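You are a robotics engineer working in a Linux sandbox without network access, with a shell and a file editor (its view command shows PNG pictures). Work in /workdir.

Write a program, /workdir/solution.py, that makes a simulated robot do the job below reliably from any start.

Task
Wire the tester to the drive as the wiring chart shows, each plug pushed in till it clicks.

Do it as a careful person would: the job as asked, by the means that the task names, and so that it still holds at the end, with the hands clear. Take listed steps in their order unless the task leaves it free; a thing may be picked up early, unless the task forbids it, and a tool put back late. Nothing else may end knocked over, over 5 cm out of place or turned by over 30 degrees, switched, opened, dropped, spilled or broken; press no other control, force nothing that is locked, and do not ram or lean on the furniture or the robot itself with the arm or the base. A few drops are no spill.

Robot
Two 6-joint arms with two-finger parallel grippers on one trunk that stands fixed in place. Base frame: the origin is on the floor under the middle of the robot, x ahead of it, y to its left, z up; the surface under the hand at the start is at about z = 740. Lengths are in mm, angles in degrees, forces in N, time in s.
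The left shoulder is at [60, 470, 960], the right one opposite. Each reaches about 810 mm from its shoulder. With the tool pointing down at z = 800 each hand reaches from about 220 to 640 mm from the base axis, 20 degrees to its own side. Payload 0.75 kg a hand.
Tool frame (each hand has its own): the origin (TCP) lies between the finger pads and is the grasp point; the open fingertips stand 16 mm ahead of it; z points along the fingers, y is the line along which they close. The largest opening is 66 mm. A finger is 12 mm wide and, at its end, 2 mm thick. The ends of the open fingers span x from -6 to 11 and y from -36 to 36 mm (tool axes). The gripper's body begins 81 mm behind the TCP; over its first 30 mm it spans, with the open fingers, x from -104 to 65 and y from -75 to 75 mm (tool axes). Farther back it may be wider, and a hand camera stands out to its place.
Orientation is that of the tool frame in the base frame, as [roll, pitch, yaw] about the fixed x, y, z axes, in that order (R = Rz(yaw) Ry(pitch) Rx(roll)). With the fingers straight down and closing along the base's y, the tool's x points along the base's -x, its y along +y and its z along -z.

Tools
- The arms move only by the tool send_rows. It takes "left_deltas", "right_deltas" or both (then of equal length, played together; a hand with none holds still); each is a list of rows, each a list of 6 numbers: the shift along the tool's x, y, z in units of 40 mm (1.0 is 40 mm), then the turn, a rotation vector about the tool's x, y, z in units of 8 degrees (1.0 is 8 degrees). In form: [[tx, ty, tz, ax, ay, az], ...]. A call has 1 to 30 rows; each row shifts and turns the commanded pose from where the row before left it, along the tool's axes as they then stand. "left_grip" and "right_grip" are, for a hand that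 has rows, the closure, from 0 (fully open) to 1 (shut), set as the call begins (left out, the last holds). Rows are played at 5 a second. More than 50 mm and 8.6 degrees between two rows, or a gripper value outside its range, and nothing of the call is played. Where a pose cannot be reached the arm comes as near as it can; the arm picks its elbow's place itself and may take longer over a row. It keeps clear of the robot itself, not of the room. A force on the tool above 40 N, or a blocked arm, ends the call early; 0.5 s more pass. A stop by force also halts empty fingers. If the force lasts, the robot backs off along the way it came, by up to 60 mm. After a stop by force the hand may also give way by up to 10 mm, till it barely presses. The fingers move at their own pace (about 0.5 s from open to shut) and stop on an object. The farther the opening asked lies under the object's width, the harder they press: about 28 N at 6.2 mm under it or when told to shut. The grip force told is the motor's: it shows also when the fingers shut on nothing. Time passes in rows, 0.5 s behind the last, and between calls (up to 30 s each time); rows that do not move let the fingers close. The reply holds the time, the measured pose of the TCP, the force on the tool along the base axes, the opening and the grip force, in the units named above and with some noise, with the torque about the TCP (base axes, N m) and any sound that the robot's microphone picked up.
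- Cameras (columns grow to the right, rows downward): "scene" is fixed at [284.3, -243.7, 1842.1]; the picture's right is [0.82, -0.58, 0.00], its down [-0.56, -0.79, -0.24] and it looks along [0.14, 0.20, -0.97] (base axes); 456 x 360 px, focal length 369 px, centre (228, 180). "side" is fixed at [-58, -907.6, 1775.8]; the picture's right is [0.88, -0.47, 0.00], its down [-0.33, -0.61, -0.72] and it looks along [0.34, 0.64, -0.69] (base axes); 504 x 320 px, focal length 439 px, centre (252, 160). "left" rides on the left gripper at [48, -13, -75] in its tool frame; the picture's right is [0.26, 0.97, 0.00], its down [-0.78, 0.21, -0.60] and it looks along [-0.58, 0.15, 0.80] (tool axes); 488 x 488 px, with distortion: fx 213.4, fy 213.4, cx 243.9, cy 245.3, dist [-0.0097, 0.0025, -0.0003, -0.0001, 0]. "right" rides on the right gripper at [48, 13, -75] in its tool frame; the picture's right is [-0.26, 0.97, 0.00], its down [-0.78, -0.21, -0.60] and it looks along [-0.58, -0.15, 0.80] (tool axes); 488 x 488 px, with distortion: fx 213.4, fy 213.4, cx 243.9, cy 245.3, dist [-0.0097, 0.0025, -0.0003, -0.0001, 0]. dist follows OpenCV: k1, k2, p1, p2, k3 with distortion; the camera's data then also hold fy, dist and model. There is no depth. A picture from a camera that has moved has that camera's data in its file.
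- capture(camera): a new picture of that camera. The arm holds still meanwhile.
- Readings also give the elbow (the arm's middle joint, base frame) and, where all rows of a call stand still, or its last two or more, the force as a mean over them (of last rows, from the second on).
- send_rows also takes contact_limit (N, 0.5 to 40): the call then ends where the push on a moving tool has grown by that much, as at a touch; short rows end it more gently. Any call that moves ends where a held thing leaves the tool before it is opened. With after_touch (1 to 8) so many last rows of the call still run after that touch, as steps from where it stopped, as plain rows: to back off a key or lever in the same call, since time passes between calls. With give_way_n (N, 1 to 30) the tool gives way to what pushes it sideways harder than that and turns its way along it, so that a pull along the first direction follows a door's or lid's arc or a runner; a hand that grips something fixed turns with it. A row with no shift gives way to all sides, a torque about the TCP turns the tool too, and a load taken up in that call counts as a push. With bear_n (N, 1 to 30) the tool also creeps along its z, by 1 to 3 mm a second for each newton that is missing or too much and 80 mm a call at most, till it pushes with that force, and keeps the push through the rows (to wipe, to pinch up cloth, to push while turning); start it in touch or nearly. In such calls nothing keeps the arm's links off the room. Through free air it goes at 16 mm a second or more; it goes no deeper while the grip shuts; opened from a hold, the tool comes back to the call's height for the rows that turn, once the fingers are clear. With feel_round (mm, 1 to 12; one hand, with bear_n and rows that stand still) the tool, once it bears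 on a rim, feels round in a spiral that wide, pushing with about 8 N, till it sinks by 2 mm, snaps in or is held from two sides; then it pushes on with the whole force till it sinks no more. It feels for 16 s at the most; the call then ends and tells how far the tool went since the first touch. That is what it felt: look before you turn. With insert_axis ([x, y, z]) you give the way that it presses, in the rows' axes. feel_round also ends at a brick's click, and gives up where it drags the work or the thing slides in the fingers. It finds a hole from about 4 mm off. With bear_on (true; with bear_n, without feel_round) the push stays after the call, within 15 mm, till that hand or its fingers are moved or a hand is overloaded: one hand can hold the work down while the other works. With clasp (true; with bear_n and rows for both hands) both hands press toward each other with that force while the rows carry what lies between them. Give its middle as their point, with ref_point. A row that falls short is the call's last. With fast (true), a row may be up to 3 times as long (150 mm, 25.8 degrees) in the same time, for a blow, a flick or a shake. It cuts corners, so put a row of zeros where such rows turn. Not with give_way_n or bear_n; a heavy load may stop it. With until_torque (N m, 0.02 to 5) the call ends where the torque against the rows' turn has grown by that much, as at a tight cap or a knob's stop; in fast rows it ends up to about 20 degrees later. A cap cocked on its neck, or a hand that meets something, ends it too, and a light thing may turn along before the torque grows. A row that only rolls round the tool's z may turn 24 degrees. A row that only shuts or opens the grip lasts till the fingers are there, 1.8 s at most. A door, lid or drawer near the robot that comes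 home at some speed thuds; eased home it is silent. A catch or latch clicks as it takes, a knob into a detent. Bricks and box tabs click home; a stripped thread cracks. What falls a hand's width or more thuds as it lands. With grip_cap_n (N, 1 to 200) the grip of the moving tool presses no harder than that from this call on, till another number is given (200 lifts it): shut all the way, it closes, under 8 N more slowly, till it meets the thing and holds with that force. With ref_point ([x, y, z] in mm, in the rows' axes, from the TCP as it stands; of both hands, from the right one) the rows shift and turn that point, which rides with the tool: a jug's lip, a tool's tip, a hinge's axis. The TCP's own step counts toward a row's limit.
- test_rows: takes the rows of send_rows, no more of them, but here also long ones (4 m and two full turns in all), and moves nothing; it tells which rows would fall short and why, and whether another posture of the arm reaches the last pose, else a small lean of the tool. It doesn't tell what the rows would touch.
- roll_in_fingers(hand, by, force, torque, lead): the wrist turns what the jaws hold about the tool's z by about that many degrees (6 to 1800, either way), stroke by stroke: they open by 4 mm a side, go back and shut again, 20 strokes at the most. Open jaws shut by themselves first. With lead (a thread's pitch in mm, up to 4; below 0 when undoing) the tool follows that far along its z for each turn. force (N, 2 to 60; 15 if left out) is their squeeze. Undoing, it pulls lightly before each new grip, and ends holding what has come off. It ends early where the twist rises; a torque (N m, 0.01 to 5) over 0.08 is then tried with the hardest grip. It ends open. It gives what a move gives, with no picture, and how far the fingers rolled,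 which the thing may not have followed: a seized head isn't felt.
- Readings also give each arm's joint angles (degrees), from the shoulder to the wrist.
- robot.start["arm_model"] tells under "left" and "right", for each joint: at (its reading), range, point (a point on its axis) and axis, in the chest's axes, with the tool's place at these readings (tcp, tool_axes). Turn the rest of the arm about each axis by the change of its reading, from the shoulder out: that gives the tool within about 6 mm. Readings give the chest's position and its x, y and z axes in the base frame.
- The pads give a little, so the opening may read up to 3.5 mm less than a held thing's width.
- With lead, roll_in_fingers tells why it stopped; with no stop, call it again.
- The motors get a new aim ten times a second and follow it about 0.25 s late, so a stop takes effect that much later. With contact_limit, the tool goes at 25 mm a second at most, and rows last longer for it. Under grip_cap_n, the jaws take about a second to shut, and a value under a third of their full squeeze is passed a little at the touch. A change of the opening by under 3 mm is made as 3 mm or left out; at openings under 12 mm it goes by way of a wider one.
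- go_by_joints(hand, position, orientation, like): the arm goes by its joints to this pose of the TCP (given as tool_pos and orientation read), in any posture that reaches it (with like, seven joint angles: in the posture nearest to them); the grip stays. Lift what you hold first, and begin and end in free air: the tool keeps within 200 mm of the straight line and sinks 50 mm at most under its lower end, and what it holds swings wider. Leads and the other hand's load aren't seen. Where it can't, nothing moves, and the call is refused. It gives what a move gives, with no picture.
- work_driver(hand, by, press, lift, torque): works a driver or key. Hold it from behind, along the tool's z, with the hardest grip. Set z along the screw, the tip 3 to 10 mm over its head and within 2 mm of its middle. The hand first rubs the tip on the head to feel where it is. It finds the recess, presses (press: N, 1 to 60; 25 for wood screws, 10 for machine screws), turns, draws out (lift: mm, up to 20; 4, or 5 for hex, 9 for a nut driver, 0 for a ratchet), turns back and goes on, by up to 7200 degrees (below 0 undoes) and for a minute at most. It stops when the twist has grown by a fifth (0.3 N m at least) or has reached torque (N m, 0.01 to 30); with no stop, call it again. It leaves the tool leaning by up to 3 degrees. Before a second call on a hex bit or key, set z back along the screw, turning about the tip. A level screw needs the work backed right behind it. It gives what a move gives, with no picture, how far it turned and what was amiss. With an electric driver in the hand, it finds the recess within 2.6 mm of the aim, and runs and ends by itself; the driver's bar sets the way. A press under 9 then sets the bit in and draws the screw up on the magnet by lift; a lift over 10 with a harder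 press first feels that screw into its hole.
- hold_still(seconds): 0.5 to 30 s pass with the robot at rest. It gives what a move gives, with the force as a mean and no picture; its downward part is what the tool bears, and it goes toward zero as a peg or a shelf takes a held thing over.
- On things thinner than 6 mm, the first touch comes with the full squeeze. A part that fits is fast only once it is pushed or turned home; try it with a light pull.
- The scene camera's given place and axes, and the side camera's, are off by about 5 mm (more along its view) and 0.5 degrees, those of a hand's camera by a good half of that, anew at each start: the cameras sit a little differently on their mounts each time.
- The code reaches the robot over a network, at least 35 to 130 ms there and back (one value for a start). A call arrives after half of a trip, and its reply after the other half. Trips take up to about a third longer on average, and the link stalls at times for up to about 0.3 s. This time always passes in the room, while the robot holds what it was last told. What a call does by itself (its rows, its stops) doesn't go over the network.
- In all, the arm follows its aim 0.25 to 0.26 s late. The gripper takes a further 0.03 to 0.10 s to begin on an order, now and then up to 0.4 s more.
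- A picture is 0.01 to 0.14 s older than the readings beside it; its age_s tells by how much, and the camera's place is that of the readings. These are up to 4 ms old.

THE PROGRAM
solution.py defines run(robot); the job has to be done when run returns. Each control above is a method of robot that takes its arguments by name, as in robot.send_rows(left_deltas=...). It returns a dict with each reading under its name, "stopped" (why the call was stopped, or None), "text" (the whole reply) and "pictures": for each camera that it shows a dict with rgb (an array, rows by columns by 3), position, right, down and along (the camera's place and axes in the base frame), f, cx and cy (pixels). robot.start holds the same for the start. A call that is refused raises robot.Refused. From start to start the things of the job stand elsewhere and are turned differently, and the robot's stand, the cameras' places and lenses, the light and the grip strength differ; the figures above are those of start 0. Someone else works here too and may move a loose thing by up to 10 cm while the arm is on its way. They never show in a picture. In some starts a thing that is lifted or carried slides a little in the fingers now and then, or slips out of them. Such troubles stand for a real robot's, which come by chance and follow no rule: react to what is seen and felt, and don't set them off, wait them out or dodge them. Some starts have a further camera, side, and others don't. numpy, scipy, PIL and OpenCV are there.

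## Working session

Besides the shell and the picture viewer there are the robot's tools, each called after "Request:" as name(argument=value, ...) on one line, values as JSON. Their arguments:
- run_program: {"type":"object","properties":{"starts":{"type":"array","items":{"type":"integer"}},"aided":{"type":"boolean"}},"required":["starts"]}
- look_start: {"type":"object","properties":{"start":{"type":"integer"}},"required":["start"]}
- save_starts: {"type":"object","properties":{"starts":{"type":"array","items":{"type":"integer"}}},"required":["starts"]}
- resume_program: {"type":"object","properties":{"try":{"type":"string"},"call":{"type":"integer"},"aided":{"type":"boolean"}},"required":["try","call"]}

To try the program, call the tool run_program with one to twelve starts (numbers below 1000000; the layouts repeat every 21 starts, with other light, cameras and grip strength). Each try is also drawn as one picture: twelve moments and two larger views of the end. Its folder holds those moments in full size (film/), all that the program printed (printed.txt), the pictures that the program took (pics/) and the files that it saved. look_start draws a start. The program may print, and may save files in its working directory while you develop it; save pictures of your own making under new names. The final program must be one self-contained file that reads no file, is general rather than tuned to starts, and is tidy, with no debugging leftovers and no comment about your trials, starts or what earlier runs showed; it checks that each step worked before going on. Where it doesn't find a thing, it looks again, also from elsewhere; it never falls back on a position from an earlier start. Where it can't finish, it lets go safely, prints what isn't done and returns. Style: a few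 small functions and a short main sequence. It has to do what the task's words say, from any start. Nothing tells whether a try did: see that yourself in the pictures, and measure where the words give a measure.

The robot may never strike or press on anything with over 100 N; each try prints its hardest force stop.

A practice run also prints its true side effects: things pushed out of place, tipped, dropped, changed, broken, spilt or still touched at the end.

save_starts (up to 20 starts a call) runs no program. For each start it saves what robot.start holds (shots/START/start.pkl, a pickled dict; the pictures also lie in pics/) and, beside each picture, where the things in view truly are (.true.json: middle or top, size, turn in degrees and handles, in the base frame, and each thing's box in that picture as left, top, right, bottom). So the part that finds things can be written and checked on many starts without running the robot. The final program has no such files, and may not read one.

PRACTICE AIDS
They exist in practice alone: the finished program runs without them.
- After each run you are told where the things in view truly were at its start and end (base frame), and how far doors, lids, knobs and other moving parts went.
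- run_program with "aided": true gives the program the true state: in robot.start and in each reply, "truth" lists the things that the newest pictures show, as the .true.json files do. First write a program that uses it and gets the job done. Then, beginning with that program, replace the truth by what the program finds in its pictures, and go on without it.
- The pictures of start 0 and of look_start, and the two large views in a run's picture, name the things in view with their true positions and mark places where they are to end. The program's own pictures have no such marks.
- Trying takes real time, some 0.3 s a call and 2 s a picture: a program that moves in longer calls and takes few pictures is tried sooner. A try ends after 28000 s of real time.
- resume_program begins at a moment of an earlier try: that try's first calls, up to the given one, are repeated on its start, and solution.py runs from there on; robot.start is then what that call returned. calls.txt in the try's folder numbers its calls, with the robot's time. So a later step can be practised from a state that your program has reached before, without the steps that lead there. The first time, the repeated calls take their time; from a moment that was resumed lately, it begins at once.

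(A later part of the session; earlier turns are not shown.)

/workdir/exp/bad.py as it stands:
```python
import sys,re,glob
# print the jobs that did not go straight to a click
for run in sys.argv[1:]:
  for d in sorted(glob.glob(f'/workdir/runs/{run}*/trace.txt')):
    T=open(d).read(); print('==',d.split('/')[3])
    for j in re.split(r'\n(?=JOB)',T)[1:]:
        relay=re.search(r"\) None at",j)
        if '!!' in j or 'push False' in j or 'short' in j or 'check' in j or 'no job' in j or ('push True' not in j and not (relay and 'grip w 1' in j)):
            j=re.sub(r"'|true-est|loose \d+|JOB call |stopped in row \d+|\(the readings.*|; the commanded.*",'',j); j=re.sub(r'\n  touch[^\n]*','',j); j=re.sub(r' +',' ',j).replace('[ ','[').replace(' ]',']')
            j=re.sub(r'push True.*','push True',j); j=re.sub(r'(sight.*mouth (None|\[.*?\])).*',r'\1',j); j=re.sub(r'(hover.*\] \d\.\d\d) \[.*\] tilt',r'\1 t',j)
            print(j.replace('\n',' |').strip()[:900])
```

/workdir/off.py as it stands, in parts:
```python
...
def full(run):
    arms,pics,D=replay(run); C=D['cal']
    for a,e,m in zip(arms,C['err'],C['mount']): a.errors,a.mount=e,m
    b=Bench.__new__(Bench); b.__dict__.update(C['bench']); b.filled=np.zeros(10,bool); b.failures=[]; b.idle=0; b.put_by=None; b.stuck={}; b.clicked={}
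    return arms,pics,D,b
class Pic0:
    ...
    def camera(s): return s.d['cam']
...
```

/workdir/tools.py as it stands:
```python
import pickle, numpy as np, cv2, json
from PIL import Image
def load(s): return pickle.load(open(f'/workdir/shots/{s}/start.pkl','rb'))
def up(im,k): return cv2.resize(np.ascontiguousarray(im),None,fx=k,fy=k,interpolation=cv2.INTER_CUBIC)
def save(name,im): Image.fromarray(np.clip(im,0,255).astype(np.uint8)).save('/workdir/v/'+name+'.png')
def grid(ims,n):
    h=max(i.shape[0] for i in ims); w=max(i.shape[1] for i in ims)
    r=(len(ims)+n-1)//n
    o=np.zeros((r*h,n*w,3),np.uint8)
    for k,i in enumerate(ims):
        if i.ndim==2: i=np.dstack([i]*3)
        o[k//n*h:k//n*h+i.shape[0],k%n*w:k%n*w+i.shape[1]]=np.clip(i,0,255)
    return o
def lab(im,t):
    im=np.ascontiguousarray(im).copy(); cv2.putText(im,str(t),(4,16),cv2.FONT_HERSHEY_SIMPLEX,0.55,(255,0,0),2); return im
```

Request:
run_program(starts=[82,79,83,80,76,75,61,58,63,64,65,66], aided=true)

```text
start 82: the program ran to its end; ended at 2553 s after 1408 calls; force stops 0; side effects: none; picture: runs/024_start82/film.png
truly, at the start (base frame, mm): black lead middle [205.0, 16.0, 743.0]; black plug middle [229.0, 323.0, 747.0], turned 176.0 degrees; black plug middle [181.0, -290.0, 747.0], turned 176.0 degrees; purple lead middle [288.0, -101.0, 743.0]; purple plug middle [273.0, 206.0, 747.0], turned -177.0 degrees; purple plug middle [303.0, -408.0, 747.0], turned 2.0 degrees; orange lead middle [338.0, -141.0, 743.0]; orange plug middle [333.0, 166.0, 747.0], turned -179.0 degrees; orange plug middle [343.0, -449.0, 747.0], turned 1.0 degrees; yellow lead middle [433.0, -9.0, 743.0]; yellow plug middle [471.0, 292.0, 747.0], turned 175.0 degrees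; yellow plug middle [388.0, -306.0, 747.0], turned -1.0 degrees; green lead middle [432.0, -152.0, 744.0]; green plug middle [418.0, 155.0, 747.0], turned 2.0 degrees; green plug middle [447.0, -459.0, 747.0], turned -98.0 degrees
truly, at the end (base frame, mm): black lead middle [328.0, -40.0, 761.0]; black plug middle [477.0, 70.0, 785.0], turned -89.0 degrees; black plug middle [477.0, -186.0, 786.0], turned -88.0 degrees; purple lead middle [330.0, -126.0, 758.0]; purple plug middle [477.0, -14.0, 784.0], turned -81.0 degrees; purple plug middle [477.0, -270.0, 786.0], turned 81.0 degrees; orange lead middle [365.0, -49.0, 757.0]; orange plug middle [477.0, 154.0, 785.0], turned -26.0 degrees; orange plug middle [477.0, -228.0, 786.0], turned -73.0 degrees; yellow lead middle [391.0, -139.0, 756.0]; yellow plug middle [477.0, 28.0, 785.0], turned -43.0 degrees; yellow plug middle [477.0, -354.0, 785.0], turned 89.0 degrees; green lead middle [401.0, -109.0, 754.0]; green plug middle [477.0, 111.0, 785.0], turned 97.0 degrees; green plug middle [477.0, -312.0, 784.0], turned 104.0 degrees
filled 10 jobs 40 pushes 11 ok 10 events 0 real 2505

start 79: the program ran to its end; ended at 1209 s after 646 calls; force stops 0; side effects: none; picture: runs/024_start79/film.png
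truly, at the start (base frame, mm): black lead middle [298.0, 28.0, 744.0]; black plug middle [380.0, 316.0, 747.0], turned -10.0 degrees; black plug middle [181.0, -239.0, 748.0], turned 175.0 degrees; purple lead middle [278.0, -69.0, 743.0]; purple plug middle [283.0, 238.0, 747.0], turned 180.0 degrees; purple plug middle [274.0, -377.0, 747.0], turned -3.0 degrees; orange lead middle [339.0, -165.0, 744.0]; orange plug middle [255.0, 127.0, 748.0], turned -65.0 degrees; orange plug middle [367.0, -470.0, 747.0], turned 3.0 degrees; yellow lead middle [401.0, -97.0, 743.0]; yellow plug middle [395.0, 210.0, 747.0], turned -179.0 degrees; yellow plug middle [406.0, -405.0, 747.0], turned 1.0 degrees; green lead middle [472.0, -156.0, 743.0]; green plug middle [466.0, 151.0, 747.0], turned -178.0 degrees; green plug middle [479.0, -463.0, 747.0], turned 1.0 degrees
truly, at the end (base frame, mm): black lead middle [371.0, 0.0, 767.0]; black plug middle [477.0, 70.0, 785.0], turned -94.0 degrees; black plug middle [477.0, -186.0, 786.0], turned -89.0 degrees; purple lead middle [338.0, -114.0, 756.0]; purple plug middle [477.0, -14.0, 785.0], turned -90.0 degrees; purple plug middle [477.0, -270.0, 785.0], turned 92.0 degrees; orange lead middle [361.0, -59.0, 761.0]; orange plug middle [477.0, 154.0, 785.0], turned -90.0 degrees; orange plug middle [477.0, -228.0, 785.0], turned -75.0 degrees; yellow lead middle [395.0, -123.0, 758.0]; yellow plug middle [477.0, 28.0, 786.0], turned -100.0 degrees; yellow plug middle [477.0, -354.0, 785.0], turned -92.0 degrees; green lead middle [398.0, -105.0, 755.0]; green plug middle [477.0, 112.0, 785.0], turned 91.0 degrees; green plug middle [477.0, -312.0, 785.0], turned 89.0 degrees
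filled 10 jobs 11 pushes 11 ok 10 events 0 real 1461

start 83: the program ran to its end; ended at 1432 s after 760 calls; force stops 0; side effects: none; picture: runs/024_start83/film.png
truly, at the start (base frame, mm): black lead middle [224.0, -100.0, 743.0]; black plug middle [255.0, 205.0, 747.0], turned 175.0 degrees; black plug middle [192.0, -406.0, 747.0], turned 175.0 degrees; purple lead middle [308.0, -144.0, 743.0]; purple plug middle [302.0, 163.0, 747.0], turned -178.0 degrees; purple plug middle [314.0, -452.0, 747.0], turned 1.0 degrees; orange lead middle [359.0, -61.0, 743.0]; orange plug middle [349.0, 246.0, 747.0], turned -178.0 degrees; orange plug middle [370.0, -368.0, 747.0], turned 2.0 degrees; yellow lead middle [402.0, -112.0, 743.0]; yellow plug middle [401.0, 196.0, 747.0], turned -179.0 degrees; yellow plug middle [403.0, -419.0, 747.0], turned 0.0 degrees; green lead middle [469.0, -84.0, 743.0]; green plug middle [472.0, 224.0, 747.0], turned 180.0 degrees; green plug middle [465.0, -391.0, 747.0], turned -1.0 degrees
truly, at the end (base frame, mm): black lead middle [327.0, -92.0, 762.0]; black plug middle [477.0, 20.0, 785.0], turned -90.0 degrees; black plug middle [477.0, -236.0, 786.0], turned -88.0 degrees; purple lead middle [328.0, -177.0, 758.0]; purple plug middle [477.0, -64.0, 785.0], turned -86.0 degrees; purple plug middle [477.0, -320.0, 785.0], turned -86.0 degrees; orange lead middle [352.0, -86.0, 756.0]; orange plug middle [477.0, 104.0, 784.0], turned -76.0 degrees; orange plug middle [477.0, -278.0, 785.0], turned 88.0 degrees; yellow lead middle [383.0, -195.0, 757.0]; yellow plug middle [477.0, -22.0, 785.0], turned -93.0 degrees; yellow plug middle [477.0, -404.0, 786.0], turned 77.0 degrees; green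 lead middle [369.0, -151.0, 758.0]; green plug middle [478.0, 62.0, 785.0], turned 90.0 degrees; green plug middle [477.0, -362.0, 785.0], turned 90.0 degrees
filled 10 jobs 14 pushes 10 ok 10 events 1 real 1679

start 80: the program ran to its end; ended at 1160 s after 614 calls; force stops 0; side effects: none; picture: runs/024_start80/film.png
truly, at the start (base frame, mm): black lead middle [280.0, -160.0, 743.0]; black plug middle [319.0, 139.0, 747.0], turned -177.0 degrees; black plug middle [252.0, -463.0, 747.0], turned 180.0 degrees; purple lead middle [325.0, -58.0, 744.0]; purple plug middle [319.0, 238.0, 747.0], turned 170.0 degrees; purple plug middle [292.0, -348.0, 747.0], turned -22.0 degrees; orange lead middle [459.0, -244.0, 743.0]; orange plug middle [403.0, 58.0, 747.0], turned -169.0 degrees; orange plug middle [515.0, -547.0, 747.0], turned 10.0 degrees; yellow lead middle [364.0, -108.0, 743.0]; yellow plug middle [354.0, 199.0, 747.0], turned -178.0 degrees; yellow plug middle [373.0, -415.0, 747.0], turned 1.0 degrees; green lead middle [485.0, -89.0, 743.0]; green plug middle [472.0, 219.0, 747.0], turned -177.0 degrees; green plug middle [498.0, -396.0, 747.0], turned 1.0 degrees
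truly, at the end (base frame, mm): black lead middle [377.0, -96.0, 760.0]; black plug middle [527.0, 20.0, 785.0], turned -92.0 degrees; black plug middle [527.0, -236.0, 784.0], turned -95.0 degrees; purple lead middle [380.0, -177.0, 758.0]; purple plug middle [527.0, -63.0, 785.0], turned -93.0 degrees; purple plug middle [527.0, -320.0, 785.0], turned 94.0 degrees; orange lead middle [437.0, -126.0, 760.0]; orange plug middle [528.0, 104.0, 785.0], turned -91.0 degrees; orange plug middle [527.0, -278.0, 786.0], turned 67.0 degrees; yellow lead middle [412.0, -192.0, 758.0]; yellow plug middle [527.0, -22.0, 785.0], turned -92.0 degrees; yellow plug middle [527.0, -404.0, 785.0], turned 63.0 degrees; green lead middle [411.0, -145.0, 760.0]; green plug middle [527.0, 62.0, 785.0], turned 92.0 degrees; green plug middle [527.0, -362.0, 785.0], turned 92.0 degrees
filled 10 jobs 10 pushes 11 ok 10 events 0 real 1494

start 76: the program ran to its end; ended at 1497 s after 853 calls; force stops 0; side effects: none; picture: runs/024_start76/film.png
truly, at the start (base frame, mm): black lead middle [223.0, -153.0, 743.0]; black plug middle [231.0, 155.0, 747.0], turned 180.0 degrees; black plug middle [215.0, -460.0, 747.0], turned 179.0 degrees; purple lead middle [353.0, -217.0, 743.0]; purple plug middle [296.0, 85.0, 747.0], turned -163.0 degrees; purple plug middle [404.0, -521.0, 747.0], turned 10.0 degrees; orange lead middle [303.0, -43.0, 743.0]; orange plug middle [273.0, 263.0, 747.0], turned -174.0 degrees; orange plug middle [333.0, -350.0, 747.0], turned 5.0 degrees; yellow lead middle [376.0, -38.0, 744.0]; yellow plug middle [419.0, 263.0, 747.0], turned 176.0 degrees; yellow plug middle [246.0, -304.0, 747.0], turned -49.0 degrees; green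 lead middle [460.0, -116.0, 743.0]; green plug middle [497.0, 188.0, 747.0], turned 166.0 degrees; green plug middle [426.0, -421.0, 747.0], turned -8.0 degrees
truly, at the end (base frame, mm): black lead middle [334.0, -143.0, 762.0]; black plug middle [477.0, 20.0, 785.0], turned -89.0 degrees; black plug middle [477.0, -236.0, 786.0], turned -81.0 degrees; purple lead middle [372.0, -212.0, 758.0]; purple plug middle [477.0, -64.0, 785.0], turned -87.0 degrees; purple plug middle [477.0, -321.0, 785.0], turned 78.0 degrees; orange lead middle [357.0, -90.0, 757.0]; orange plug middle [478.0, 104.0, 785.0], turned -88.0 degrees; orange plug middle [477.0, -278.0, 784.0], turned 150.0 degrees; yellow lead middle [367.0, -187.0, 763.0]; yellow plug middle [477.0, -22.0, 786.0], turned -93.0 degrees; yellow plug middle [477.0, -404.0, 786.0], turned -84.0 degrees; green lead middle [367.0, -151.0, 756.0]; green plug middle [477.0, 62.0, 784.0], turned 85.0 degrees; green plug middle [477.0, -362.0, 785.0], turned 88.0 degrees
filled 10 jobs 12 pushes 16 ok 10 events 0 real 1763

start 75: the program ran to its end; ended at 1193 s after 632 calls; force stops 2, the hardest at 49 N; side effects: none; picture: runs/024_start75/film.png
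truly, at the start (base frame, mm): black lead middle [305.0, -177.0, 743.0]; black plug middle [282.0, 123.0, 747.0], turned -12.0 degrees; black plug middle [329.0, -482.0, 747.0], turned -174.0 degrees; purple lead middle [300.0, 16.0, 744.0]; purple plug middle [338.0, 320.0, 747.0], turned 172.0 degrees; purple plug middle [253.0, -286.0, 747.0], turned -6.0 degrees; orange lead middle [475.0, -214.0, 743.0]; orange plug middle [509.0, 92.0, 747.0], turned 174.0 degrees; orange plug middle [441.0, -519.0, 747.0], turned -6.0 degrees; yellow lead middle [454.0, -102.0, 743.0]; yellow plug middle [449.0, 206.0, 747.0], turned -178.0 degrees; yellow plug middle [460.0, -409.0, 748.0], turned -93.0 degrees; green lead middle [399.0, 10.0, 743.0]; green plug middle [425.0, 317.0, 747.0], turned 176.0 degrees; green plug middle [373.0, -296.0, 747.0], turned -5.0 degrees
truly, at the end (base frame, mm): black lead middle [388.0, -84.0, 759.0]; black plug middle [527.0, 70.0, 786.0], turned 90.0 degrees; black plug middle [527.0, -186.0, 785.0], turned 92.0 degrees; purple lead middle [384.0, -109.0, 759.0]; purple plug middle [527.0, -14.0, 785.0], turned -91.0 degrees; purple plug middle [526.0, -270.0, 785.0], turned -90.0 degrees; orange lead middle [441.0, -70.0, 756.0]; orange plug middle [528.0, 154.0, 785.0], turned 89.0 degrees; orange plug middle [527.0, -228.0, 785.0], turned -104.0 degrees; yellow lead middle [434.0, -128.0, 757.0]; yellow plug middle [527.0, 28.0, 785.0], turned -94.0 degrees; yellow plug middle [527.0, -354.0, 785.0], turned -89.0 degrees; green lead middle [419.0, -91.0, 757.0]; green plug middle [527.0, 112.0, 785.0], turned -93.0 degrees; green plug middle [527.0, -312.0, 785.0], turned -95.0 degrees
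filled 10 jobs 11 pushes 10 ok 10 events 2 real 1550

start 61: the program ran to its end; ended at 2566 s after 1424 calls; force stops 0; side effects: none; picture: runs/024_start61/film.png
truly, at the start (base frame, mm): black lead middle [205.0, 16.0, 743.0]; black plug middle [229.0, 323.0, 747.0], turned 176.0 degrees; black plug middle [181.0, -290.0, 747.0], turned 176.0 degrees; purple lead middle [288.0, -101.0, 743.0]; purple plug middle [273.0, 206.0, 747.0], turned -177.0 degrees; purple plug middle [303.0, -408.0, 747.0], turned 2.0 degrees; orange lead middle [338.0, -141.0, 743.0]; orange plug middle [333.0, 166.0, 747.0], turned -179.0 degrees; orange plug middle [343.0, -449.0, 747.0], turned 1.0 degrees; yellow lead middle [433.0, -9.0, 743.0]; yellow plug middle [471.0, 292.0, 747.0], turned 175.0 degrees; yellow plug middle [388.0, -306.0, 747.0], turned -1.0 degrees; green lead middle [432.0, -152.0, 744.0]; green plug middle [418.0, 155.0, 747.0], turned 2.0 degrees; green plug middle [447.0, -459.0, 747.0], turned -98.0 degrees
truly, at the end (base frame, mm): black lead middle [244.0, -17.0, 750.0]; black plug middle [477.0, 70.0, 785.0], turned -89.0 degrees; black plug middle [185.0, -270.0, 748.0], turned -168.0 degrees; purple lead middle [329.0, -125.0, 758.0]; purple plug middle [477.0, -14.0, 786.0], turned -95.0 degrees; purple plug middle [477.0, -270.0, 784.0], turned 145.0 degrees; orange lead middle [366.0, -51.0, 756.0]; orange plug middle [477.0, 154.0, 785.0], turned 52.0 degrees; orange plug middle [477.0, -228.0, 785.0], turned 94.0 degrees; yellow lead middle [398.0, -132.0, 756.0]; yellow plug middle [477.0, 28.0, 785.0], turned -125.0 degrees; yellow plug middle [477.0, -354.0, 785.0], turned 89.0 degrees; green lead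 middle [397.0, -105.0, 757.0]; green plug middle [477.0, 112.0, 785.0], turned 92.0 degrees; green plug middle [477.0, -312.0, 785.0], turned 95.0 degrees
Not done: socket 1 from the left on the drive has no plug.
filled 9 jobs 37 pushes 10 ok 9 events 0 real 2400

start 58: the program ran to its end; ended at 1264 s after 714 calls; force stops 2, the hardest at 40 N; side effects: none; picture: runs/024_start58/film.png
truly, at the start (base frame, mm): black lead middle [298.0, 28.0, 744.0]; black plug middle [380.0, 316.0, 747.0], turned -10.0 degrees; black plug middle [181.0, -239.0, 748.0], turned 175.0 degrees; purple lead middle [278.0, -69.0, 743.0]; purple plug middle [283.0, 238.0, 747.0], turned 180.0 degrees; purple plug middle [274.0, -377.0, 747.0], turned -3.0 degrees; orange lead middle [339.0, -165.0, 744.0]; orange plug middle [255.0, 127.0, 748.0], turned -65.0 degrees; orange plug middle [367.0, -470.0, 747.0], turned 3.0 degrees; yellow lead middle [401.0, -97.0, 743.0]; yellow plug middle [395.0, 210.0, 747.0], turned -179.0 degrees; yellow plug middle [406.0, -405.0, 747.0], turned 1.0 degrees; green lead middle [472.0, -156.0, 743.0]; green plug middle [466.0, 151.0, 747.0], turned -178.0 degrees; green plug middle [479.0, -463.0, 747.0], turned 1.0 degrees
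truly, at the end (base frame, mm): black lead middle [363.0, -1.0, 763.0]; black plug middle [477.0, 70.0, 785.0], turned -18.0 degrees; black plug middle [477.0, -186.0, 785.0], turned -90.0 degrees; purple lead middle [342.0, -109.0, 757.0]; purple plug middle [477.0, -14.0, 786.0], turned -96.0 degrees; purple plug middle [477.0, -270.0, 785.0], turned 82.0 degrees; orange lead middle [359.0, -56.0, 761.0]; orange plug middle [477.0, 154.0, 786.0], turned -90.0 degrees; orange plug middle [477.0, -229.0, 785.0], turned 92.0 degrees; yellow lead middle [394.0, -124.0, 757.0]; yellow plug middle [477.0, 28.0, 785.0], turned -91.0 degrees; yellow plug middle [477.0, -353.0, 785.0], turned 92.0 degrees; green lead middle [397.0, -108.0, 755.0]; green plug middle [477.0, 112.0, 784.0], turned 88.0 degrees; green plug middle [477.0, -312.0, 785.0], turned 89.0 degrees
filled 10 jobs 11 pushes 15 ok 10 events 2 real 1699

start 63: the program ran to its end; ended at 1142 s after 605 calls; force stops 0; side effects: none; picture: runs/024_start63/film.png
truly, at the start (base frame, mm): black lead middle [236.0, 20.0, 743.0]; black plug middle [239.0, 327.0, 747.0], turned -180.0 degrees; black plug middle [233.0, -288.0, 747.0], turned 180.0 degrees; purple lead middle [356.0, -129.0, 743.0]; purple plug middle [363.0, 178.0, 747.0], turned 179.0 degrees; purple plug middle [350.0, -437.0, 747.0], turned -2.0 degrees; orange lead middle [398.0, -108.0, 743.0]; orange plug middle [398.0, 200.0, 747.0], turned -180.0 degrees; orange plug middle [398.0, -415.0, 747.0], turned 0.0 degrees; yellow lead middle [451.0, -27.0, 743.0]; yellow plug middle [461.0, 280.0, 747.0], turned 179.0 degrees; yellow plug middle [441.0, -334.0, 747.0], turned -2.0 degrees; green lead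 middle [480.0, -101.0, 743.0]; green plug middle [490.0, 207.0, 747.0], turned 179.0 degrees; green plug middle [470.0, -408.0, 747.0], turned -2.0 degrees
truly, at the end (base frame, mm): black lead middle [375.0, -7.0, 758.0]; black plug middle [527.0, 120.0, 784.0], turned -85.0 degrees; black plug middle [527.0, -136.0, 785.0], turned -91.0 degrees; purple lead middle [379.0, -71.0, 759.0]; purple plug middle [527.0, 36.0, 785.0], turned -94.0 degrees; purple plug middle [527.0, -220.0, 785.0], turned -75.0 degrees; orange lead middle [428.0, -15.0, 756.0]; orange plug middle [527.0, 204.0, 785.0], turned 91.0 degrees; orange plug middle [527.0, -178.0, 785.0], turned -91.0 degrees; yellow lead middle [407.0, -90.0, 758.0]; yellow plug middle [527.0, 78.0, 785.0], turned 86.0 degrees; yellow plug middle [527.0, -304.0, 785.0], turned 94.0 degrees; green lead middle [451.0, -79.0, 757.0]; green plug middle [527.0, 162.0, 785.0], turned -91.0 degrees; green plug middle [527.0, -262.0, 785.0], turned 105.0 degrees
filled 10 jobs 10 pushes 10 ok 10 events 0 real 1425

start 64: the program ran to its end; ended at 1262 s after 711 calls; force stops 0; side effects: none; picture: runs/024_start64/film.png
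truly, at the start (base frame, mm): black lead middle [225.0, -228.0, 743.0]; black plug middle [208.0, 79.0, 747.0], turned -176.0 degrees; black plug middle [242.0, -535.0, 747.0], turned -176.0 degrees; purple lead middle [339.0, -109.0, 743.0]; purple plug middle [366.0, 197.0, 747.0], turned 177.0 degrees; purple plug middle [316.0, -416.0, 747.0], turned -5.0 degrees; orange lead middle [373.0, -279.0, 744.0]; orange plug middle [470.0, 3.0, 752.0], turned 136.0 degrees; orange plug middle [355.0, -584.0, 747.0], turned 0.0 degrees; yellow lead middle [402.0, -249.0, 743.0]; yellow plug middle [410.0, 59.0, 747.0], turned 179.0 degrees; yellow plug middle [394.0, -556.0, 747.0], turned -2.0 degrees; green lead middle [471.0, -114.0, 743.0]; green plug middle [471.0, 193.0, 747.0], turned -179.0 degrees; green plug middle [471.0, -422.0, 747.0], turned -1.0 degrees
truly, at the end (base frame, mm): black lead middle [325.0, -161.0, 760.0]; black plug middle [477.0, -30.0, 785.0], turned -91.0 degrees; black plug middle [477.0, -286.0, 786.0], turned -83.0 degrees; purple lead middle [343.0, -200.0, 758.0]; purple plug middle [477.0, -113.0, 785.0], turned -93.0 degrees; purple plug middle [477.0, -370.0, 785.0], turned -87.0 degrees; orange lead middle [378.0, -172.0, 756.0]; orange plug middle [477.0, 54.0, 784.0], turned -86.0 degrees; orange plug middle [477.0, -328.0, 785.0], turned 94.0 degrees; yellow lead middle [383.0, -247.0, 756.0]; yellow plug middle [477.0, -72.0, 785.0], turned 91.0 degrees; yellow plug middle [477.0, -454.0, 785.0], turned 88.0 degrees; green lead middle [378.0, -182.0, 757.0]; green plug middle [477.0, 12.0, 785.0], turned -101.0 degrees; green plug middle [477.0, -412.0, 785.0], turned 92.0 degrees
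filled 10 jobs 11 pushes 17 ok 10 events 0 real 1505

start 65: the program ran to its end; ended at 1128 s after 595 calls; force stops 0; side effects: none; picture: runs/024_start65/film.png
truly, at the start (base frame, mm): black lead middle [300.0, 140.0, 743.0]; black plug middle [311.0, 447.0, 747.0], turned 179.0 degrees; black plug middle [288.0, -168.0, 747.0], turned 178.0 degrees; purple lead middle [430.0, -90.0, 744.0]; purple plug middle [463.0, 214.0, 747.0], turned -176.0 degrees; purple plug middle [394.0, -395.0, 747.0], turned 1.0 degrees; orange lead middle [421.0, 3.0, 745.0]; orange plug middle [373.0, 303.0, 747.0], turned -176.0 degrees; orange plug middle [525.0, -284.0, 748.0], turned -76.0 degrees; yellow lead middle [433.0, 24.0, 743.0]; yellow plug middle [408.0, 329.0, 747.0], turned -174.0 degrees; yellow plug middle [458.0, -282.0, 747.0], turned 3.0 degrees; green lead middle [512.0, -63.0, 743.0]; green plug middle [517.0, 244.0, 747.0], turned 180.0 degrees; green plug middle [507.0, -371.0, 747.0], turned -2.0 degrees
truly, at the end (base frame, mm): black lead middle [401.0, 91.0, 759.0]; black plug middle [527.0, 170.0, 784.0], turned -80.0 degrees; black plug middle [527.0, -86.0, 785.0], turned -90.0 degrees; purple lead middle [434.0, -89.0, 760.0]; purple plug middle [527.0, 86.0, 785.0], turned 68.0 degrees; purple plug middle [527.0, -170.0, 785.0], turned 105.0 degrees; orange lead middle [417.0, 46.0, 756.0]; orange plug middle [528.0, 254.0, 785.0], turned 14.0 degrees; orange plug middle [527.0, -128.0, 784.0], turned 95.0 degrees; yellow lead middle [429.0, -36.0, 760.0]; yellow plug middle [527.0, 128.0, 785.0], turned -90.0 degrees; yellow plug middle [527.0, -253.0, 785.0], turned -87.0 degrees; green lead middle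 [437.0, -9.0, 756.0]; green plug middle [527.0, 212.0, 785.0], turned 89.0 degrees; green plug middle [527.0, -212.0, 785.0], turned 89.0 degrees
filled 10 jobs 10 pushes 10 ok 10 events 0 real 1407

start 66: the program ran to its end; ended at 1219 s after 637 calls; force stops 0; side effects: none; picture: runs/024_start66/film.png
truly, at the start (base frame, mm): black lead middle [275.0, -13.0, 743.0]; black plug middle [311.0, 292.0, 747.0], turned 174.0 degrees; black plug middle [238.0, -319.0, 747.0], turned 174.0 degrees; purple lead middle [376.0, -186.0, 744.0]; purple plug middle [328.0, 113.0, 747.0], turned 175.0 degrees; purple plug middle [435.0, -486.0, 747.0], turned 10.0 degrees; orange lead middle [345.0, -120.0, 743.0]; orange plug middle [389.0, 185.0, 747.0], turned 178.0 degrees; orange plug middle [296.0, -424.0, 747.0], turned -9.0 degrees; yellow lead middle [517.0, -160.0, 744.0]; yellow plug middle [430.0, 126.0, 748.0], turned -140.0 degrees; yellow plug middle [564.0, -462.0, 747.0], turned 15.0 degrees; green lead middle [475.0, -68.0, 743.0]; green plug middle [449.0, 237.0, 747.0], turned -174.0 degrees; green plug middle [503.0, -374.0, 747.0], turned 5.0 degrees
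truly, at the end (base frame, mm): black lead middle [378.0, -40.0, 759.0]; black plug middle [527.0, 70.0, 785.0], turned 74.0 degrees; black plug middle [527.0, -186.0, 785.0], turned -93.0 degrees; purple lead middle [397.0, -148.0, 758.0]; purple plug middle [527.0, -14.0, 784.0], turned -88.0 degrees; purple plug middle [527.0, -270.0, 785.0], turned 100.0 degrees; orange lead middle [403.0, -49.0, 758.0]; orange plug middle [527.0, 154.0, 785.0], turned 91.0 degrees; orange plug middle [527.0, -228.0, 785.0], turned 97.0 degrees; yellow lead middle [421.0, -158.0, 757.0]; yellow plug middle [527.0, 28.0, 785.0], turned 99.0 degrees; yellow plug middle [526.0, -354.0, 785.0], turned -89.0 degrees; green lead middle [426.0, -88.0, 756.0]; green plug middle [527.0, 112.0, 785.0], turned 91.0 degrees; green plug middle [527.0, -312.0, 785.0], turned 95.0 degrees
filled 10 jobs 11 pushes 11 ok 10 events 0 real 1526
```

```bash
cd /workdir; python3 exp/bad.py 024_start82 024_start61 | cut -c1-330 | head -90
```

```text
== 024_start82
106 green s1 cost 1.6 (left, 13, -12) (left, 13, 0) at [424.8 148.1 750.7] [91.5 -0.]  | hover [-0.9 0.1 0.] h7.4 [91.7 -0.] 0.99 t 90 | hover [-0.6 0.3 -0.7] h6.7 [91.7 0.3] 0.98 t 90 | grip w 13.7 26.1 hold [1.1 12.4 13.] y-1.0 err [-1. 1. -0.1] | sight hold [0.6 -0.2 -0.4] y1.2 0.93 mouth [0. 0.2 -0.4] | push False 4:-0.8 6:-
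578 black s5 cost 25.0 None None at [185.6 -279.9 750.7] [-101.8 -0.]  | follow [185.9 -279.2 750.7] 0.68 True 39 | lead 0 inf None None
603 black s5 cost 25.0 None None at [185.4 -281.6 750.7] [-105.3 -0.]  | follow [184.2 -280.9 750.7] 0.61 True 39 | lead 0 inf None None
630 black s5 cost 25.0 None None at [185.2 -281.4 750.7] [-101.3 -0.]  | follow [184.7 -279.6 750.7] 0.55 True 39 | lead 0 inf None None
657 black s5 cost 0.0 None None at [183. -285.1 750.7] [-111.2 -0.]  | follow [183.9 -281.8 750.7] 0.59 True 39 | lead 0 inf None None
684 black s5 cost 25.0 None None at [188. -283.3 750.7] [-99.4 -0.]  | follow [184.6 -280.5 750.7] 0.62 True 39 | lead 0 inf None None
709 black s5 cost 25.0 None None at [186. -282.4 750.7] [-102.9 -0.]  | follow [185.4 -279.5 750.7] 0.63 True 39 | lead 0 inf None None
736 black s5 cost 25.0 None None at [184.6 -280.8 750.7] [-103.1 -0.]  | follow [185.8 -280.1 750.7] 0.68 True 38 | lead 0 inf None None
763 black s5 cost 25.0 None None at [553.4 -49.4 750.7] [0.9 -0.]  | lead 0 inf None None
788 black s5 cost 0.0 None None at [184. -281.6 750.7] [-103.9 -0.]  | follow [185.2 -279.8 750.7] 0.62 True 39 | lead 0 inf None None
813 black s5 cost 25.0 None None at [185.6 -282. 750.7] [-103.3 -0.]  | follow [185. -279.8 750.7] 0.61 True 39 | lead 0 inf None None
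840 black s5 cost 25.0 None None at [184.8 -280.8 750.7] [-102.7 -0.]  | follow [184.5 -280.1 750.7] 0.60 True 39 | lead 0 inf None None
867 black s5 cost 25.0 None None at [185.6 -281.6 750.7] [-104.4 -0.]  | follow [185.4 -280.7 750.7] 0.65 True 39 | lead 0 inf None None
894 black s5 cost 0.0 None None at [185.8 -279.8 750.7] [-101.3 -0.]  | follow [185.4 -280.4 750.7] 0.65 True 38 | lead 0 inf None None
919 black s5 cost 25.0 None None at [184.8 -281.8 750.7] [-104. -0.]  | follow [185.6 -279.5 750.7] 0.66 True 39 | lead 0 inf None None
946 black s5 cost 25.0 None None at [184.6 -280.8 750.7] [-102.9 -0.]  | follow [184.4 -279.6 750.7] 0.62 True 39 | lead 0 inf None None
973 black s5 cost 25.0 None None at [184. -282.7 750.7] [-106.7 -0.]  | follow [185.1 -280.7 750.7] 0.67 True 38 | lead 0 inf None None
1000 black s5 cost 0.0 None None at [188. -283.1 750.7] [-99.1 -0.]  | follow [185.5 -279.7 750.7] 0.59 True 39 | lead 0 inf None None
1025 black s5 cost 25.0 None None at [185.6 -282.4 750.7] [-103.8 -0.]  | follow [184.3 -279.7 750.7] 0.62 True 39 | lead 0 inf None None
1052 black s5 cost 25.0 None None at [184.7 -280.5 750.7] [-103. -0.]  | follow [184.6 -279.7 750.7] 0.61 True 38 | lead 0 inf None None
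1079 black s5 cost 25.0 None None at [182.6 -284.4 750.7] [-111.9 -0.]  | follow [183.8 -281.3 750.7] 0.57 True 39 | lead 0 inf None None
1106 black s5 cost 0.0 None None at [185.3 -279.8 750.7] [-100. -0.]  | follow [184.6 -279.9 750.7] 0.62 True 39 | lead 0 inf None None
1131 black s5 cost 25.0 None None at [186.1 -282. 750.7] [-102.8 -0.]  | follow [185.6 -279.9 750.7] 0.65 True 38 | lead 0 inf None None
1158 black s5 cost 25.0 None None at [184.9 -280.2 750.7] [-101.4 -0.]  | follow [185.3 -280.6 750.7] 0.67 True 39 | lead 0 inf None None
1185 black s5 cost 25.0 None None at [183.6 -283.2 750.7] [-108. -0.]  | follow [183.7 -280.9 750.7] 0.58 True 39 | lead 0 inf None None
1212 black s5 cost 0.0 None None at [186.4 -283.8 750.7] [-104.3 -0.]  | follow [184.3 -280.2 750.7] 0.65 True 38 | lead 0 inf None None
1237 black s5 cost 25.0 None None at [553.8 -50. 750.7] [-0.9 -0.]  | lead 0 inf None None
1262 black s5 cost 25.0 None None at [184.7 -280.8 750.7] [-101.5 -0.]  | follow [185.5 -280.7 750.7] 0.68 True 39 | lead 0 inf None None
1289 black s5 cost 25.0 None None at [183.6 -284.7 750.7] [-109.9 -0.]  | follow [185.5 -281.1 750.7] 0.70 True 38 | lead 0 inf None None
1316 black s5 cost 25.0 None None at [188.1 -283.3 750.7] [-99.2 -0.]  | follow [185.6 -279.7 750.7] 0.68 True 38 | lead 0 inf None None
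1341 black s5 cost 0.0 None None at [184.6 -282. 750.7] [-106.4 -0.]  | follow [185.2 -279.8 750.7] 0.67 True 39 | lead 2 20.143448058583374 (right, 24) [204.3 -179.8 745.8] | drawn True 2.3
== 024_start61
461 purple s4 cost 1.5 (left, 20, 0) (left, 20, -12) at [281. 195.9 750.8] [94.6 -0.]  | hover [0.6 -0.9 0.] h7.4 [94.8 -0.] 0.99 t 90 | hover [-1. 0.3 -2.] h5.4 [94.4 -1.4] 0.98 t 90 | grip w 13.5 31.5 hold [-0.4 10.7 20.4] y-0.1 err [-0.1 -0.2 -0.8] | sight hold [0. 0.1 0.4] y0.6 0.96 mouth [0. 0.2 -0.1] | push False 4:-0.3 6:
575 black s5 cost 25.0 None None at [178.2 -294.5 750.8] [-112.7 -0.]  | follow [181.1 -290.8 750.8] 0.54 True 38 | lead 8 12.574685112700905 (right, 24) [206.4 -132.7 745.9] | drawn False 0.0
610 black s5 cost 25.0 None None at [185.7 -283.6 750.8] [-108.7 -0.]  | follow [186.1 -281.7 750.8] 0.61 True 40 | lead 1 15.959031601220158 (right, 24) [215.3 22.2 745.9] | drawn False 0.0
647 black s5 cost 25.0 None None at [186.5 -282.1 750.8] [-102.5 -0.]  | follow [186. -281.5 750.8] 0.59 True 40 | lead 0 inf None None
674 black s5 cost 0.0 None None at [185. -285.7 750.8] [-108.4 -0.]  | follow [186.4 -281.8 750.8] 0.63 True 40 | lead 0 inf None None
701 black s5 cost 25.0 None None at [174.3 -304.1 750.8] [-113.4 -0.]  | follow [179.7 -293.1 750.8] 0.57 True 35 | lead 0 inf None None
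726 black s5 cost 25.0 None None at [184.6 -285.1 750.8] [-110.7 -0.]  | follow [184.3 -285.3 750.8] 0.54 True 39 | lead 0 inf None None
753 black s5 cost 25.0 None None at [186.4 -281.6 750.8] [-100.7 -0.]  | follow [185.8 -281.2 750.8] 0.57 True 40 | lead 0 inf None None
780 black s5 cost 0.0 None None at [184.1 -286.7 750.8] [-110.8 -0.]  | follow [186.2 -284.3 750.8] 0.60 True 39 | lead 0 inf None None
807 black s5 cost 0.0 None None at [185.6 -281.7 750.8] [-102.2 -0.]  | follow [185.9 -280.7 750.8] 0.55 True 40 | lead 1 19.20369613809238 (right, 24) [214.8 23.3 745.9] | drawn False 0.0
842 black s5 cost 25.0 None None at [185.7 -283.5 750.8] [-107.6 -0.]  | follow [186.6 -281. 750.8] 0.67 True 40 | lead 0 inf None None
869 black s5 cost 25.0 None None at [186.8 -281.2 750.8] [-100. -0.]  | follow [186.1 -280.7 750.8] 0.56 True 40 | lead 0 inf None None
896 black s5 cost 25.0 None None at [185. -285.7 750.8] [-108.3 -0.]  | follow [185.3 -284.9 750.8] 0.60 True 39 | lead 1 25.814352948309264 (right, 24) [212.9 19.6 745.9] | drawn False 0.0
933 black s5 cost 25.0 None None at [180.7 11.3 750.8] [-141.4 -0.]  | follow [180.7 11.3 750.8] 0.00 False 29 | lead 0 inf None None
958 black s5 cost 25.0 None None at [178.2 -213.7 750.8] [-95.1 -0.]  | follow [178.9 -225.6 750.8] 0.75 True 0 | lead 0 inf None None
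985 black s5 cost 25.0 None None at [176.9 4.5 750.8] [-129.2 -0.]  | follow [176.9 4.5 750.8] 0.00 False 31 | lead 0 inf None None |no job [1 1 1 1 1 0 1 1 1 1]
1036 black s5 cost 25.0 None None at [170.7 -3. 750.8] [-127.9 -0.]  | follow [170.7 -3. 750.8] 0.00 False 31 | lead 0 inf None None |no job [1 1 1 1 1 0 1 1 1 1]
1085 black s5 cost 0.0 None None at [177.5 5.5 750.8] [-129.2 -0.]  | follow [177.5 5.5 750.8] 0.00 False 30 | lead 0 inf None None
1112 black s5 cost 25.0 None None at [173.1 -6.5 750.8] [-123.6 -0.]  | follow [173.1 -6.5 750.8] 0.00 False 31 | lead 0 inf None None
1139 black s5 cost 7.0 (left, 20, 12) None at [391.3 60.2 750.8] [-18.2 -0.]  | hover [1.1 6.1 0.] h7.4 [-13.7 -0.] 0.49 t 90
1167 black s5 cost 0.0 None None at [184.1 -265.4 750.8] [-98.8 -0.]  | follow [189.5 -263.5 750.8] 0.80 True 0 | lead 0 inf None None
1194 black s5 cost 6.9 (left, 13, 12) None at [393.8 65.3 750.8] [-15. -0.]  | hover [-0.1 1.6 0.] h7.4 [-13.2 -0.] 0.48 t 90
1224 black s5 cost 11.4 (left, 6, 12) None at [390.1 94.6 750.8] [9.8 -0.]  | hover [1.7 0.9 0.] h7.4 [20.3 -0.] 0.00 t 90
1254 black s5 cost 25.0 None None at [171. -1.3 750.8] [-128.7 -0.]  | follow [171. -1.3 750.8] 0.00 False 31 | lead 0 inf None None
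1279 black s5 cost 25.0 None None at [179.4 -221.7 750.8] [-93. -0.]  | follow [179.9 -234.5 750.8] 0.72 True 0 | lead 0 inf None None
1306 black s5 cost 6.8 (left, 28, 0) None at [361. 97. 750.8] [16.2 -0.]  | hover [4.2 1.7 0.] h7.4 [51.2 -0.] 0.11 t 90
1336 black s5 cost 11.4 (left, 6, 12) None at [390.1 94.6 750.8] [9.8 -0.]  | hover [1.6 0.9 0.] h7.4 [21.9 -0.] 0.00 t 90
1366 black s5 cost 6.7 (left, 13, 0) None at [390.8 60.9 750.8] [-18.3 -0.]  | hover [0.6 3.6 0.] h7.4 [-18.6 -0.] 0.50 t 90 |no job [1 1 1 1 1 0 1 1 1 1]
1418 black s5 cost 4.3 (right, 36, 12) (right, 36, -12) at [356.6 95.2 750.8] [14.2 -0.]  | hover [9.5 1.5 0.] h7.4 [43.8 -0.] 0.14 t 90 |
```

```bash
cd /workdir; python3 exp/bad.py 024_start75 024_start58 024_start83 024_start76 024_start64 | cut -c1-800
```

```text
== 024_start75
156 orange s6 cost 0.7 (right, 13, 0) (right, 13, 0) at [449.3 -398.7 751.6] [-90.6 -0.]  | hover [-1.4 -1. 0.] h7.4 [-89.5 -0.] 0.86 t 91 | hover [-1.2 -1.4 -0.8] h6.6 [-90.1 -0.9] 0.95 t 91 | short [8.9 1.2 13.2] | !! call 166 (right hand): the force on the tool passed its limit at 49 N  | short [-2.7 -1.5 10.1] | !! call 170 (right hand): the force on the tool passed its limit at 46 N  | short [-1.6 0.2 11.4]
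== 024_start58
464 purple s4 cost 1.4 (left, 20, 0) (left, 20, -12) at [277.2 229.3 747.5] [91.8 -0.]  | hover [-1.1 -0.5 0.] h7.4 [91.8 -0.] 0.98 t 90 | hover [-1. -0.5 0.4] h7.8 [91.7 -0.9] 0.98 t 90 | grip w 13.4 29.1 hold [0. 11.5 20.1] y-0.6 err [-0.6 -0.1 0.1] | sight hold [2.9 -0.7 0.4] y0.9 0.95 mouth [-0. 0.6 0.2] | push False 4:-1.3 6:-1.1 8:-0.9 [-0.9 -2.4 -0.9] [-17.3 9.9 4.1] | sight hold [-0.4 0.6 0.7] y1.0 0.93 mouth [-0. 0.7 0.6] | !! call 503 (left hand): the force on the tool passed its limit at 40 N  | push False 4:1.3 6:2.1 8:3.1 10:3.9 12:4.2 14:4.4 16:4.9 18:5.3 20:5.5 22:6.1 24:5.5 [5.5 0.1 0.7] [-34.5 20.2 2.1] | sight hold [-0.1 0.3 0.4] y1.1 0.94 mouth [-0. 0.6 0.3] | push False 4:-0.1 6:-0.2 8:-0.1 [-0.1 -1.3 -1.1] [-18.8 12.3 2.7] | sight hold [-0.2 0.3 0.2] y1.1 0.94 mouth [-
644 black s5 cost 25.0 None None at [177.5 -241.3 747.5] [-119.2 -0.]  | follow [176.9 -241.6 747.5] 0.68 True 24 | lead 84 4.884138815336383 (right, 12) [252.2 -121.5 742.6] | drawn True 3.8
== 024_start83
563 black s5 cost 25.0 None None at [190.3 -396.5 748.] [-101.4 -0.]  | follow [189.1 -395.7 748.] 0.72 True 36 | lead 95 8.475334722736072 (right, -24) [214.4 -276.6 743.1] | !! call 573 (right hand): the held thing left the tool | drawn False 0.0
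599 black s5 cost 25.0 None None at [191.1 -396.7 748.] [-99.8 -0.]  | follow [189.2 -395.4 748.] 0.69 True 37 | lead 96 8.460347637918998 (right, 24) [213.8 -286.4 743.1] | short [5. 3.6 3.2] | short [0.8 1.3 3.2] | short [1.7 -0.8 3.1] | drawn False 24.0
643 black s5 cost 25.0 None None at [191.9 -395. 748.] [-99.8 -0.]  | follow [189.7 -396.2 748.] 0.73 True 36 | lead 95 8.750073122665286 (right, 24) [213.5 -287. 743.1] | short [0.9 0.9 3.1] | short [0.4 0.2 3.2] | short [1.1 -0.3 3.1] | drawn False 24.0
687 black s5 cost 0.0 None None at [192.1 -396.1 748.] [-99.3 -0.]  | follow [189.2 -395.9 748.] 0.65 True 38 | lead 99 8.877736558704441 (right, 24) [214. -286.9 743.1] | drawn True 4.0
== 024_start76
415 purple s4 cost 1.9 (right, 20, -12) (right, 20, 0) at [303.9 73.5 752.4] [101.3 -0.]  | hover [-0.1 0.2 0.] h7.4 [101.9 -0.] 0.98 t 90 | hover [-1. 1.4 -1.8] h5.6 [101.8 -0.6] 0.99 t 90 | short [2.5 0.6 4.2] | short [-1.1 1.6 4.] | short [2.9 1.7 3.7]
560 black s2 cost 4.1 (left, 13, 24) (left, 13, -12) at [235.7 148.2 752.4] [88.8 -0.]  | hover [2.6 -1.2 0.] h7.4 [87. -0.] 0.85 t 90 | hover [0.5 -1.1 -0.7] h6.7 [90.2 -0.1] 0.79 t 90 | grip w 13.4 33.8 hold [2.2 12.9 13.4] y-0.8 err [-1. 2.3 -0.5] | sight hold [-0.8 0.4 -0.3] y-0.4 0.81 mouth [-0. 0.2 -0.2] | push False 4:-1.5 6:-1.5 8:-1.3 [-1.3 -2.8 -2.] [-22.1 13.9 2.9] | sight hold [0. 0.1 -0.9] y-0.4 0.81 mouth [0. -0. -0.4] | push True
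623 black s5 cost 5.1 (right, 13, -24) (right, 13, 0) at [216.3 -445.2 752.4] [-93.4 -0.]  | hover [1.8 -4.5 0.] h7.4 [-93.5 -0.] 0.81 t 90 | hover [1.3 -4.3 -0.3] h7.1 [-93.5 -0.] 0.80 t 90 | grip w 13.4 33.0 hold [-0.2 15.5 12.8] y-1.5 err [1.8 0.3 0.5] | sight hold [-0.3 0.5 -1.1] y1.3 0.77 mouth [-0. 0.1 -0.3]
662 black s5 cost 1.9 (right, 20, 0) (right, 20, 0) at [374. -225.4 752.4] [-10. -0.]  | hover [-1.3 -0.7 0.] h7.4 [-12.4 -0.] 0.59 t 79 | hover [-0.4 -0.3 0.2] h7.6 [-11.8 0.1] 0.65 t 79 | grip w 13.4 32.7 hold [0.2 12.7 20.1] y-2.3 err [0.2 2.3 1.3] | sight hold [-1.3 0.7 0.7] y-0.1 0.84 mouth [-0. 0.1 -0.1] | push False 4:4.4 6:5.7 8:7.0 10:7.7 12:7.8 14:8.0 16:8.2 18:8.7 20:9.0 22:9.1 24:9.6 [9.6 -0.1 0.9] [-30.6 -3.7 6.2] | sight hold [0. 0.1 0.5] y0.0 0.84 mouth [-0. 0.1 0.] | push False 4:4.5 6:5.5 8:7.4 10:7.9 12:8.3 14:8.6 16:8.9 18:9.2 20:9.6 22:9.8 24:10.1 [10.1 0.1 -0.9] [-36.5 -7.2 2.7] | sight hold [-0.2 -0.1 0.1] y0.1 0.85 mouth [-0. 0.4 -0.] | push False 4:3.4 6:3.7 8:3.8 10:3.8 12:3.9 14:4.0 16:4.0 18:4.0 20:4.0 22:4.3 24:5.1 [5.1 0.1 0.2] [-36.3 -7.1 5.9] | sight hold [0.
== 024_start64
300 purple s4 cost 3.8 (left, 28, 0) (left, 28, -36) at [364.6 168.4 747.2] [84.8 -0.]  | hover [-0.9 0.1 0.] h7.4 [84.3 -0.] 0.99 t 90 | hover [-0.5 0.6 -0.9] h6.5 [84.5 -0.8] 0.98 t 90 | grip w 13.3 33.2 hold [-1.1 12.5 27.9] y0.6 err [0.5 -1. -0.5] | sight hold [0.7 -0.2 -0.6] y-0.2 0.96 mouth [-0. -0.3 -0.7] | push False 4:-0.0 6:-0.1 8:-0.1 [-0.1 -2.2 -0.6] [-14.5 9. 4.4] | sight hold [0.5 0.2 0.4] y-0.0 0.96 mouth [-0. -0.1 -0.5] | push False 4:-0.8 6:-0.7 8:-0.6 [-0.6 -2.9 -1.3] [-14. 6.7 2.9] | sight hold [-0.1 0.3 0.2] y0.1 0.96 mouth [-0. -0.4 -0.3] | push False 4:-0.5 6:-0.4 8:-0.5 [-0.5 -1.8 -1.5] [-18.3 15.2 5.2] | sight hold [-0.2 0.4 0.1] y0.1 0.96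 mouth [-0. -0.3 0.1] | push False 4:-0.0 6:0.1 8:0.0 [0. -4.4 -0.3] [-15.8 9.7 4.1] | sight hold [-0.1 0.2 0.4] y0.3 0.97 mouth 
654 black s2 cost 7.4 (left, 13, 24) (left, 13, -12) at [206.5 42.4 747.2] [94.5 -0.]  | hover [0.5 11.9 0.] h7.4 [92.4 -0.] 0.69 t 90 | hover [-0.7 18.8 -0.4] h7.0 [87.9 -0.2] 0.69 t 90 | grip w 13.5 32.9 hold [-0.2 14.8 12.7] y0.9 err [1. -0.3 0.1] | sight hold [-3.3 1. -0.3] y0.4 0.70 mouth [-0. -0.2 -0.6] | push False 4:-2.5 6:-2.5 [-2.5 -3.8 -1.4] [-17.5 12.9 2.5] | sight hold [-2.3 0.6 -0.4] y0.5 0.69 mouth [0. 0.3 -0.5] | push False 4:0.0 6:0.1 8:0.1 [0.1 -1.8 -2.6] [-15.1 7.3 3.] | sight hold [0.3 0.3 0.] y0.6 0.70 mouth [0. 0.1 -0.3] | push True |
```

```bash
cd /workdir; rm -f v/a.png; cat > /tmp/a.py <<'E'
from off import *
arms,pics,D,b=full('024_start61')
ps=[p for p in pics if 570<=p.call<=680]
for p in ps: print(p.call,p.arm.side,p.camera()[:3,3])
sel=[p for p in ps if p.camera()[2,3]<1010][:4]
im=np.vstack([np.hstack([cv2.resize(p.rgb,None,fx=1.4,fy=1.4) for p in sel[k:k+2]]) for k in (0,2)])
cv2.imwrite('v/a.png',im[...,::-1]); print([p.call for p in sel])
E
./py /tmp/a.py | tail -50; ls runs/024_start61 runs/024_start61/film; grep -A8 "JOB call 575" runs/024_start61/trace.txt
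```

```text
571 right [ 277.19 -138.98 1021.14]
573 right [ 252.84 -139.61  989.82]
576 right [ 289.97 -142.31 1015.35]
589 left [454.37 173.81 953.74]
592 right [ 446.17 -378.77  956.46]
595 left [ 329.92  336.37 1094.34]
597 left [ 288.26  174.69 1075.88]
599 left [ 304.72    9.23 1069.78]
602 right [ 323.97 -556.37 1097.24]
604 right [ 275.95 -395.88 1077.58]
606 right [ 323.54 -236.81 1096.53]
608 right [ 295.75 -233.33 1072.02]
611 right [ 287.21 -126.73 1015.22]
624 left [454.43 173.69 955.78]
627 right [ 444.67 -378.98  956.85]
630 left [ 286.42  361.42 1015.27]
632 left [242.42 200.22 995.46]
634 left [ 284.07   41.37 1013.66]
636 left [258.02  34.26 989.8 ]
639 right [ 278.56 -530.67 1018.18]
641 right [ 234.14 -373.24  996.71]
643 right [ 278.42 -209.29 1015.87]
645 right [ 250.48 -209.05  992.01]
648 right [ 278.75 -121.16 1016.33]
651 left [456.12 173.28 956.05]
654 right [ 445.75 -377.71  955.7 ]
657 left [ 346.66  381.81 1064.18]
659 left [ 300.97  220.07 1044.08]
661 left [ 346.95   61.67 1065.47]
663 left [ 317.1    54.2  1040.24]
666 right [ 339.27 -510.63 1067.73]
668 right [ 293.91 -352.4  1047.51]
670 right [ 338.94 -188.61 1065.88]
672 right [ 311.16 -190.65 1040.41]
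675 right [ 284.46 -128.59 1014.87]
678 left [455.78 174.94 954.38]
[573, 589, 592, 624]
runs/024_start61:
calls.txt
film
film.png
log.pkl
pics
printed.txt
solution.py
trace.txt

runs/024_start61/film:
00_0s.png
01_53s.png
02_106s.png
03_238s.png
04_408s.png
05_634s.png
06_871s.png
07_1195s.png
08_1472s.png
09_1815s.png
10_2124s.png
11_2566s.png
JOB call 575 black s5 cost 25.0 None None at [ 178.2 -294.5  750.8] [-112.7   -0. ] loose 1
  follow [ 181.1 -290.8  750.8] 0.54 True 38
  lead 8 12.574685112700905 ('right', 24) [ 206.4 -132.7  745.9]
  drawn False 0.0
JOB call 610 black s5 cost 25.0 None None at [ 185.7 -283.6  750.8] [-108.7   -0. ] loose 1
  follow [ 186.1 -281.7  750.8] 0.61 True 40
  lead 1 15.959031601220158 ('right', 24) [215.3  22.2 745.9]
  drawn False 0.0
JOB call 647 black s5 cost 25.0 None None at [ 186.5 -282.1  750.8] [-102.5   -0. ] loose 1
```

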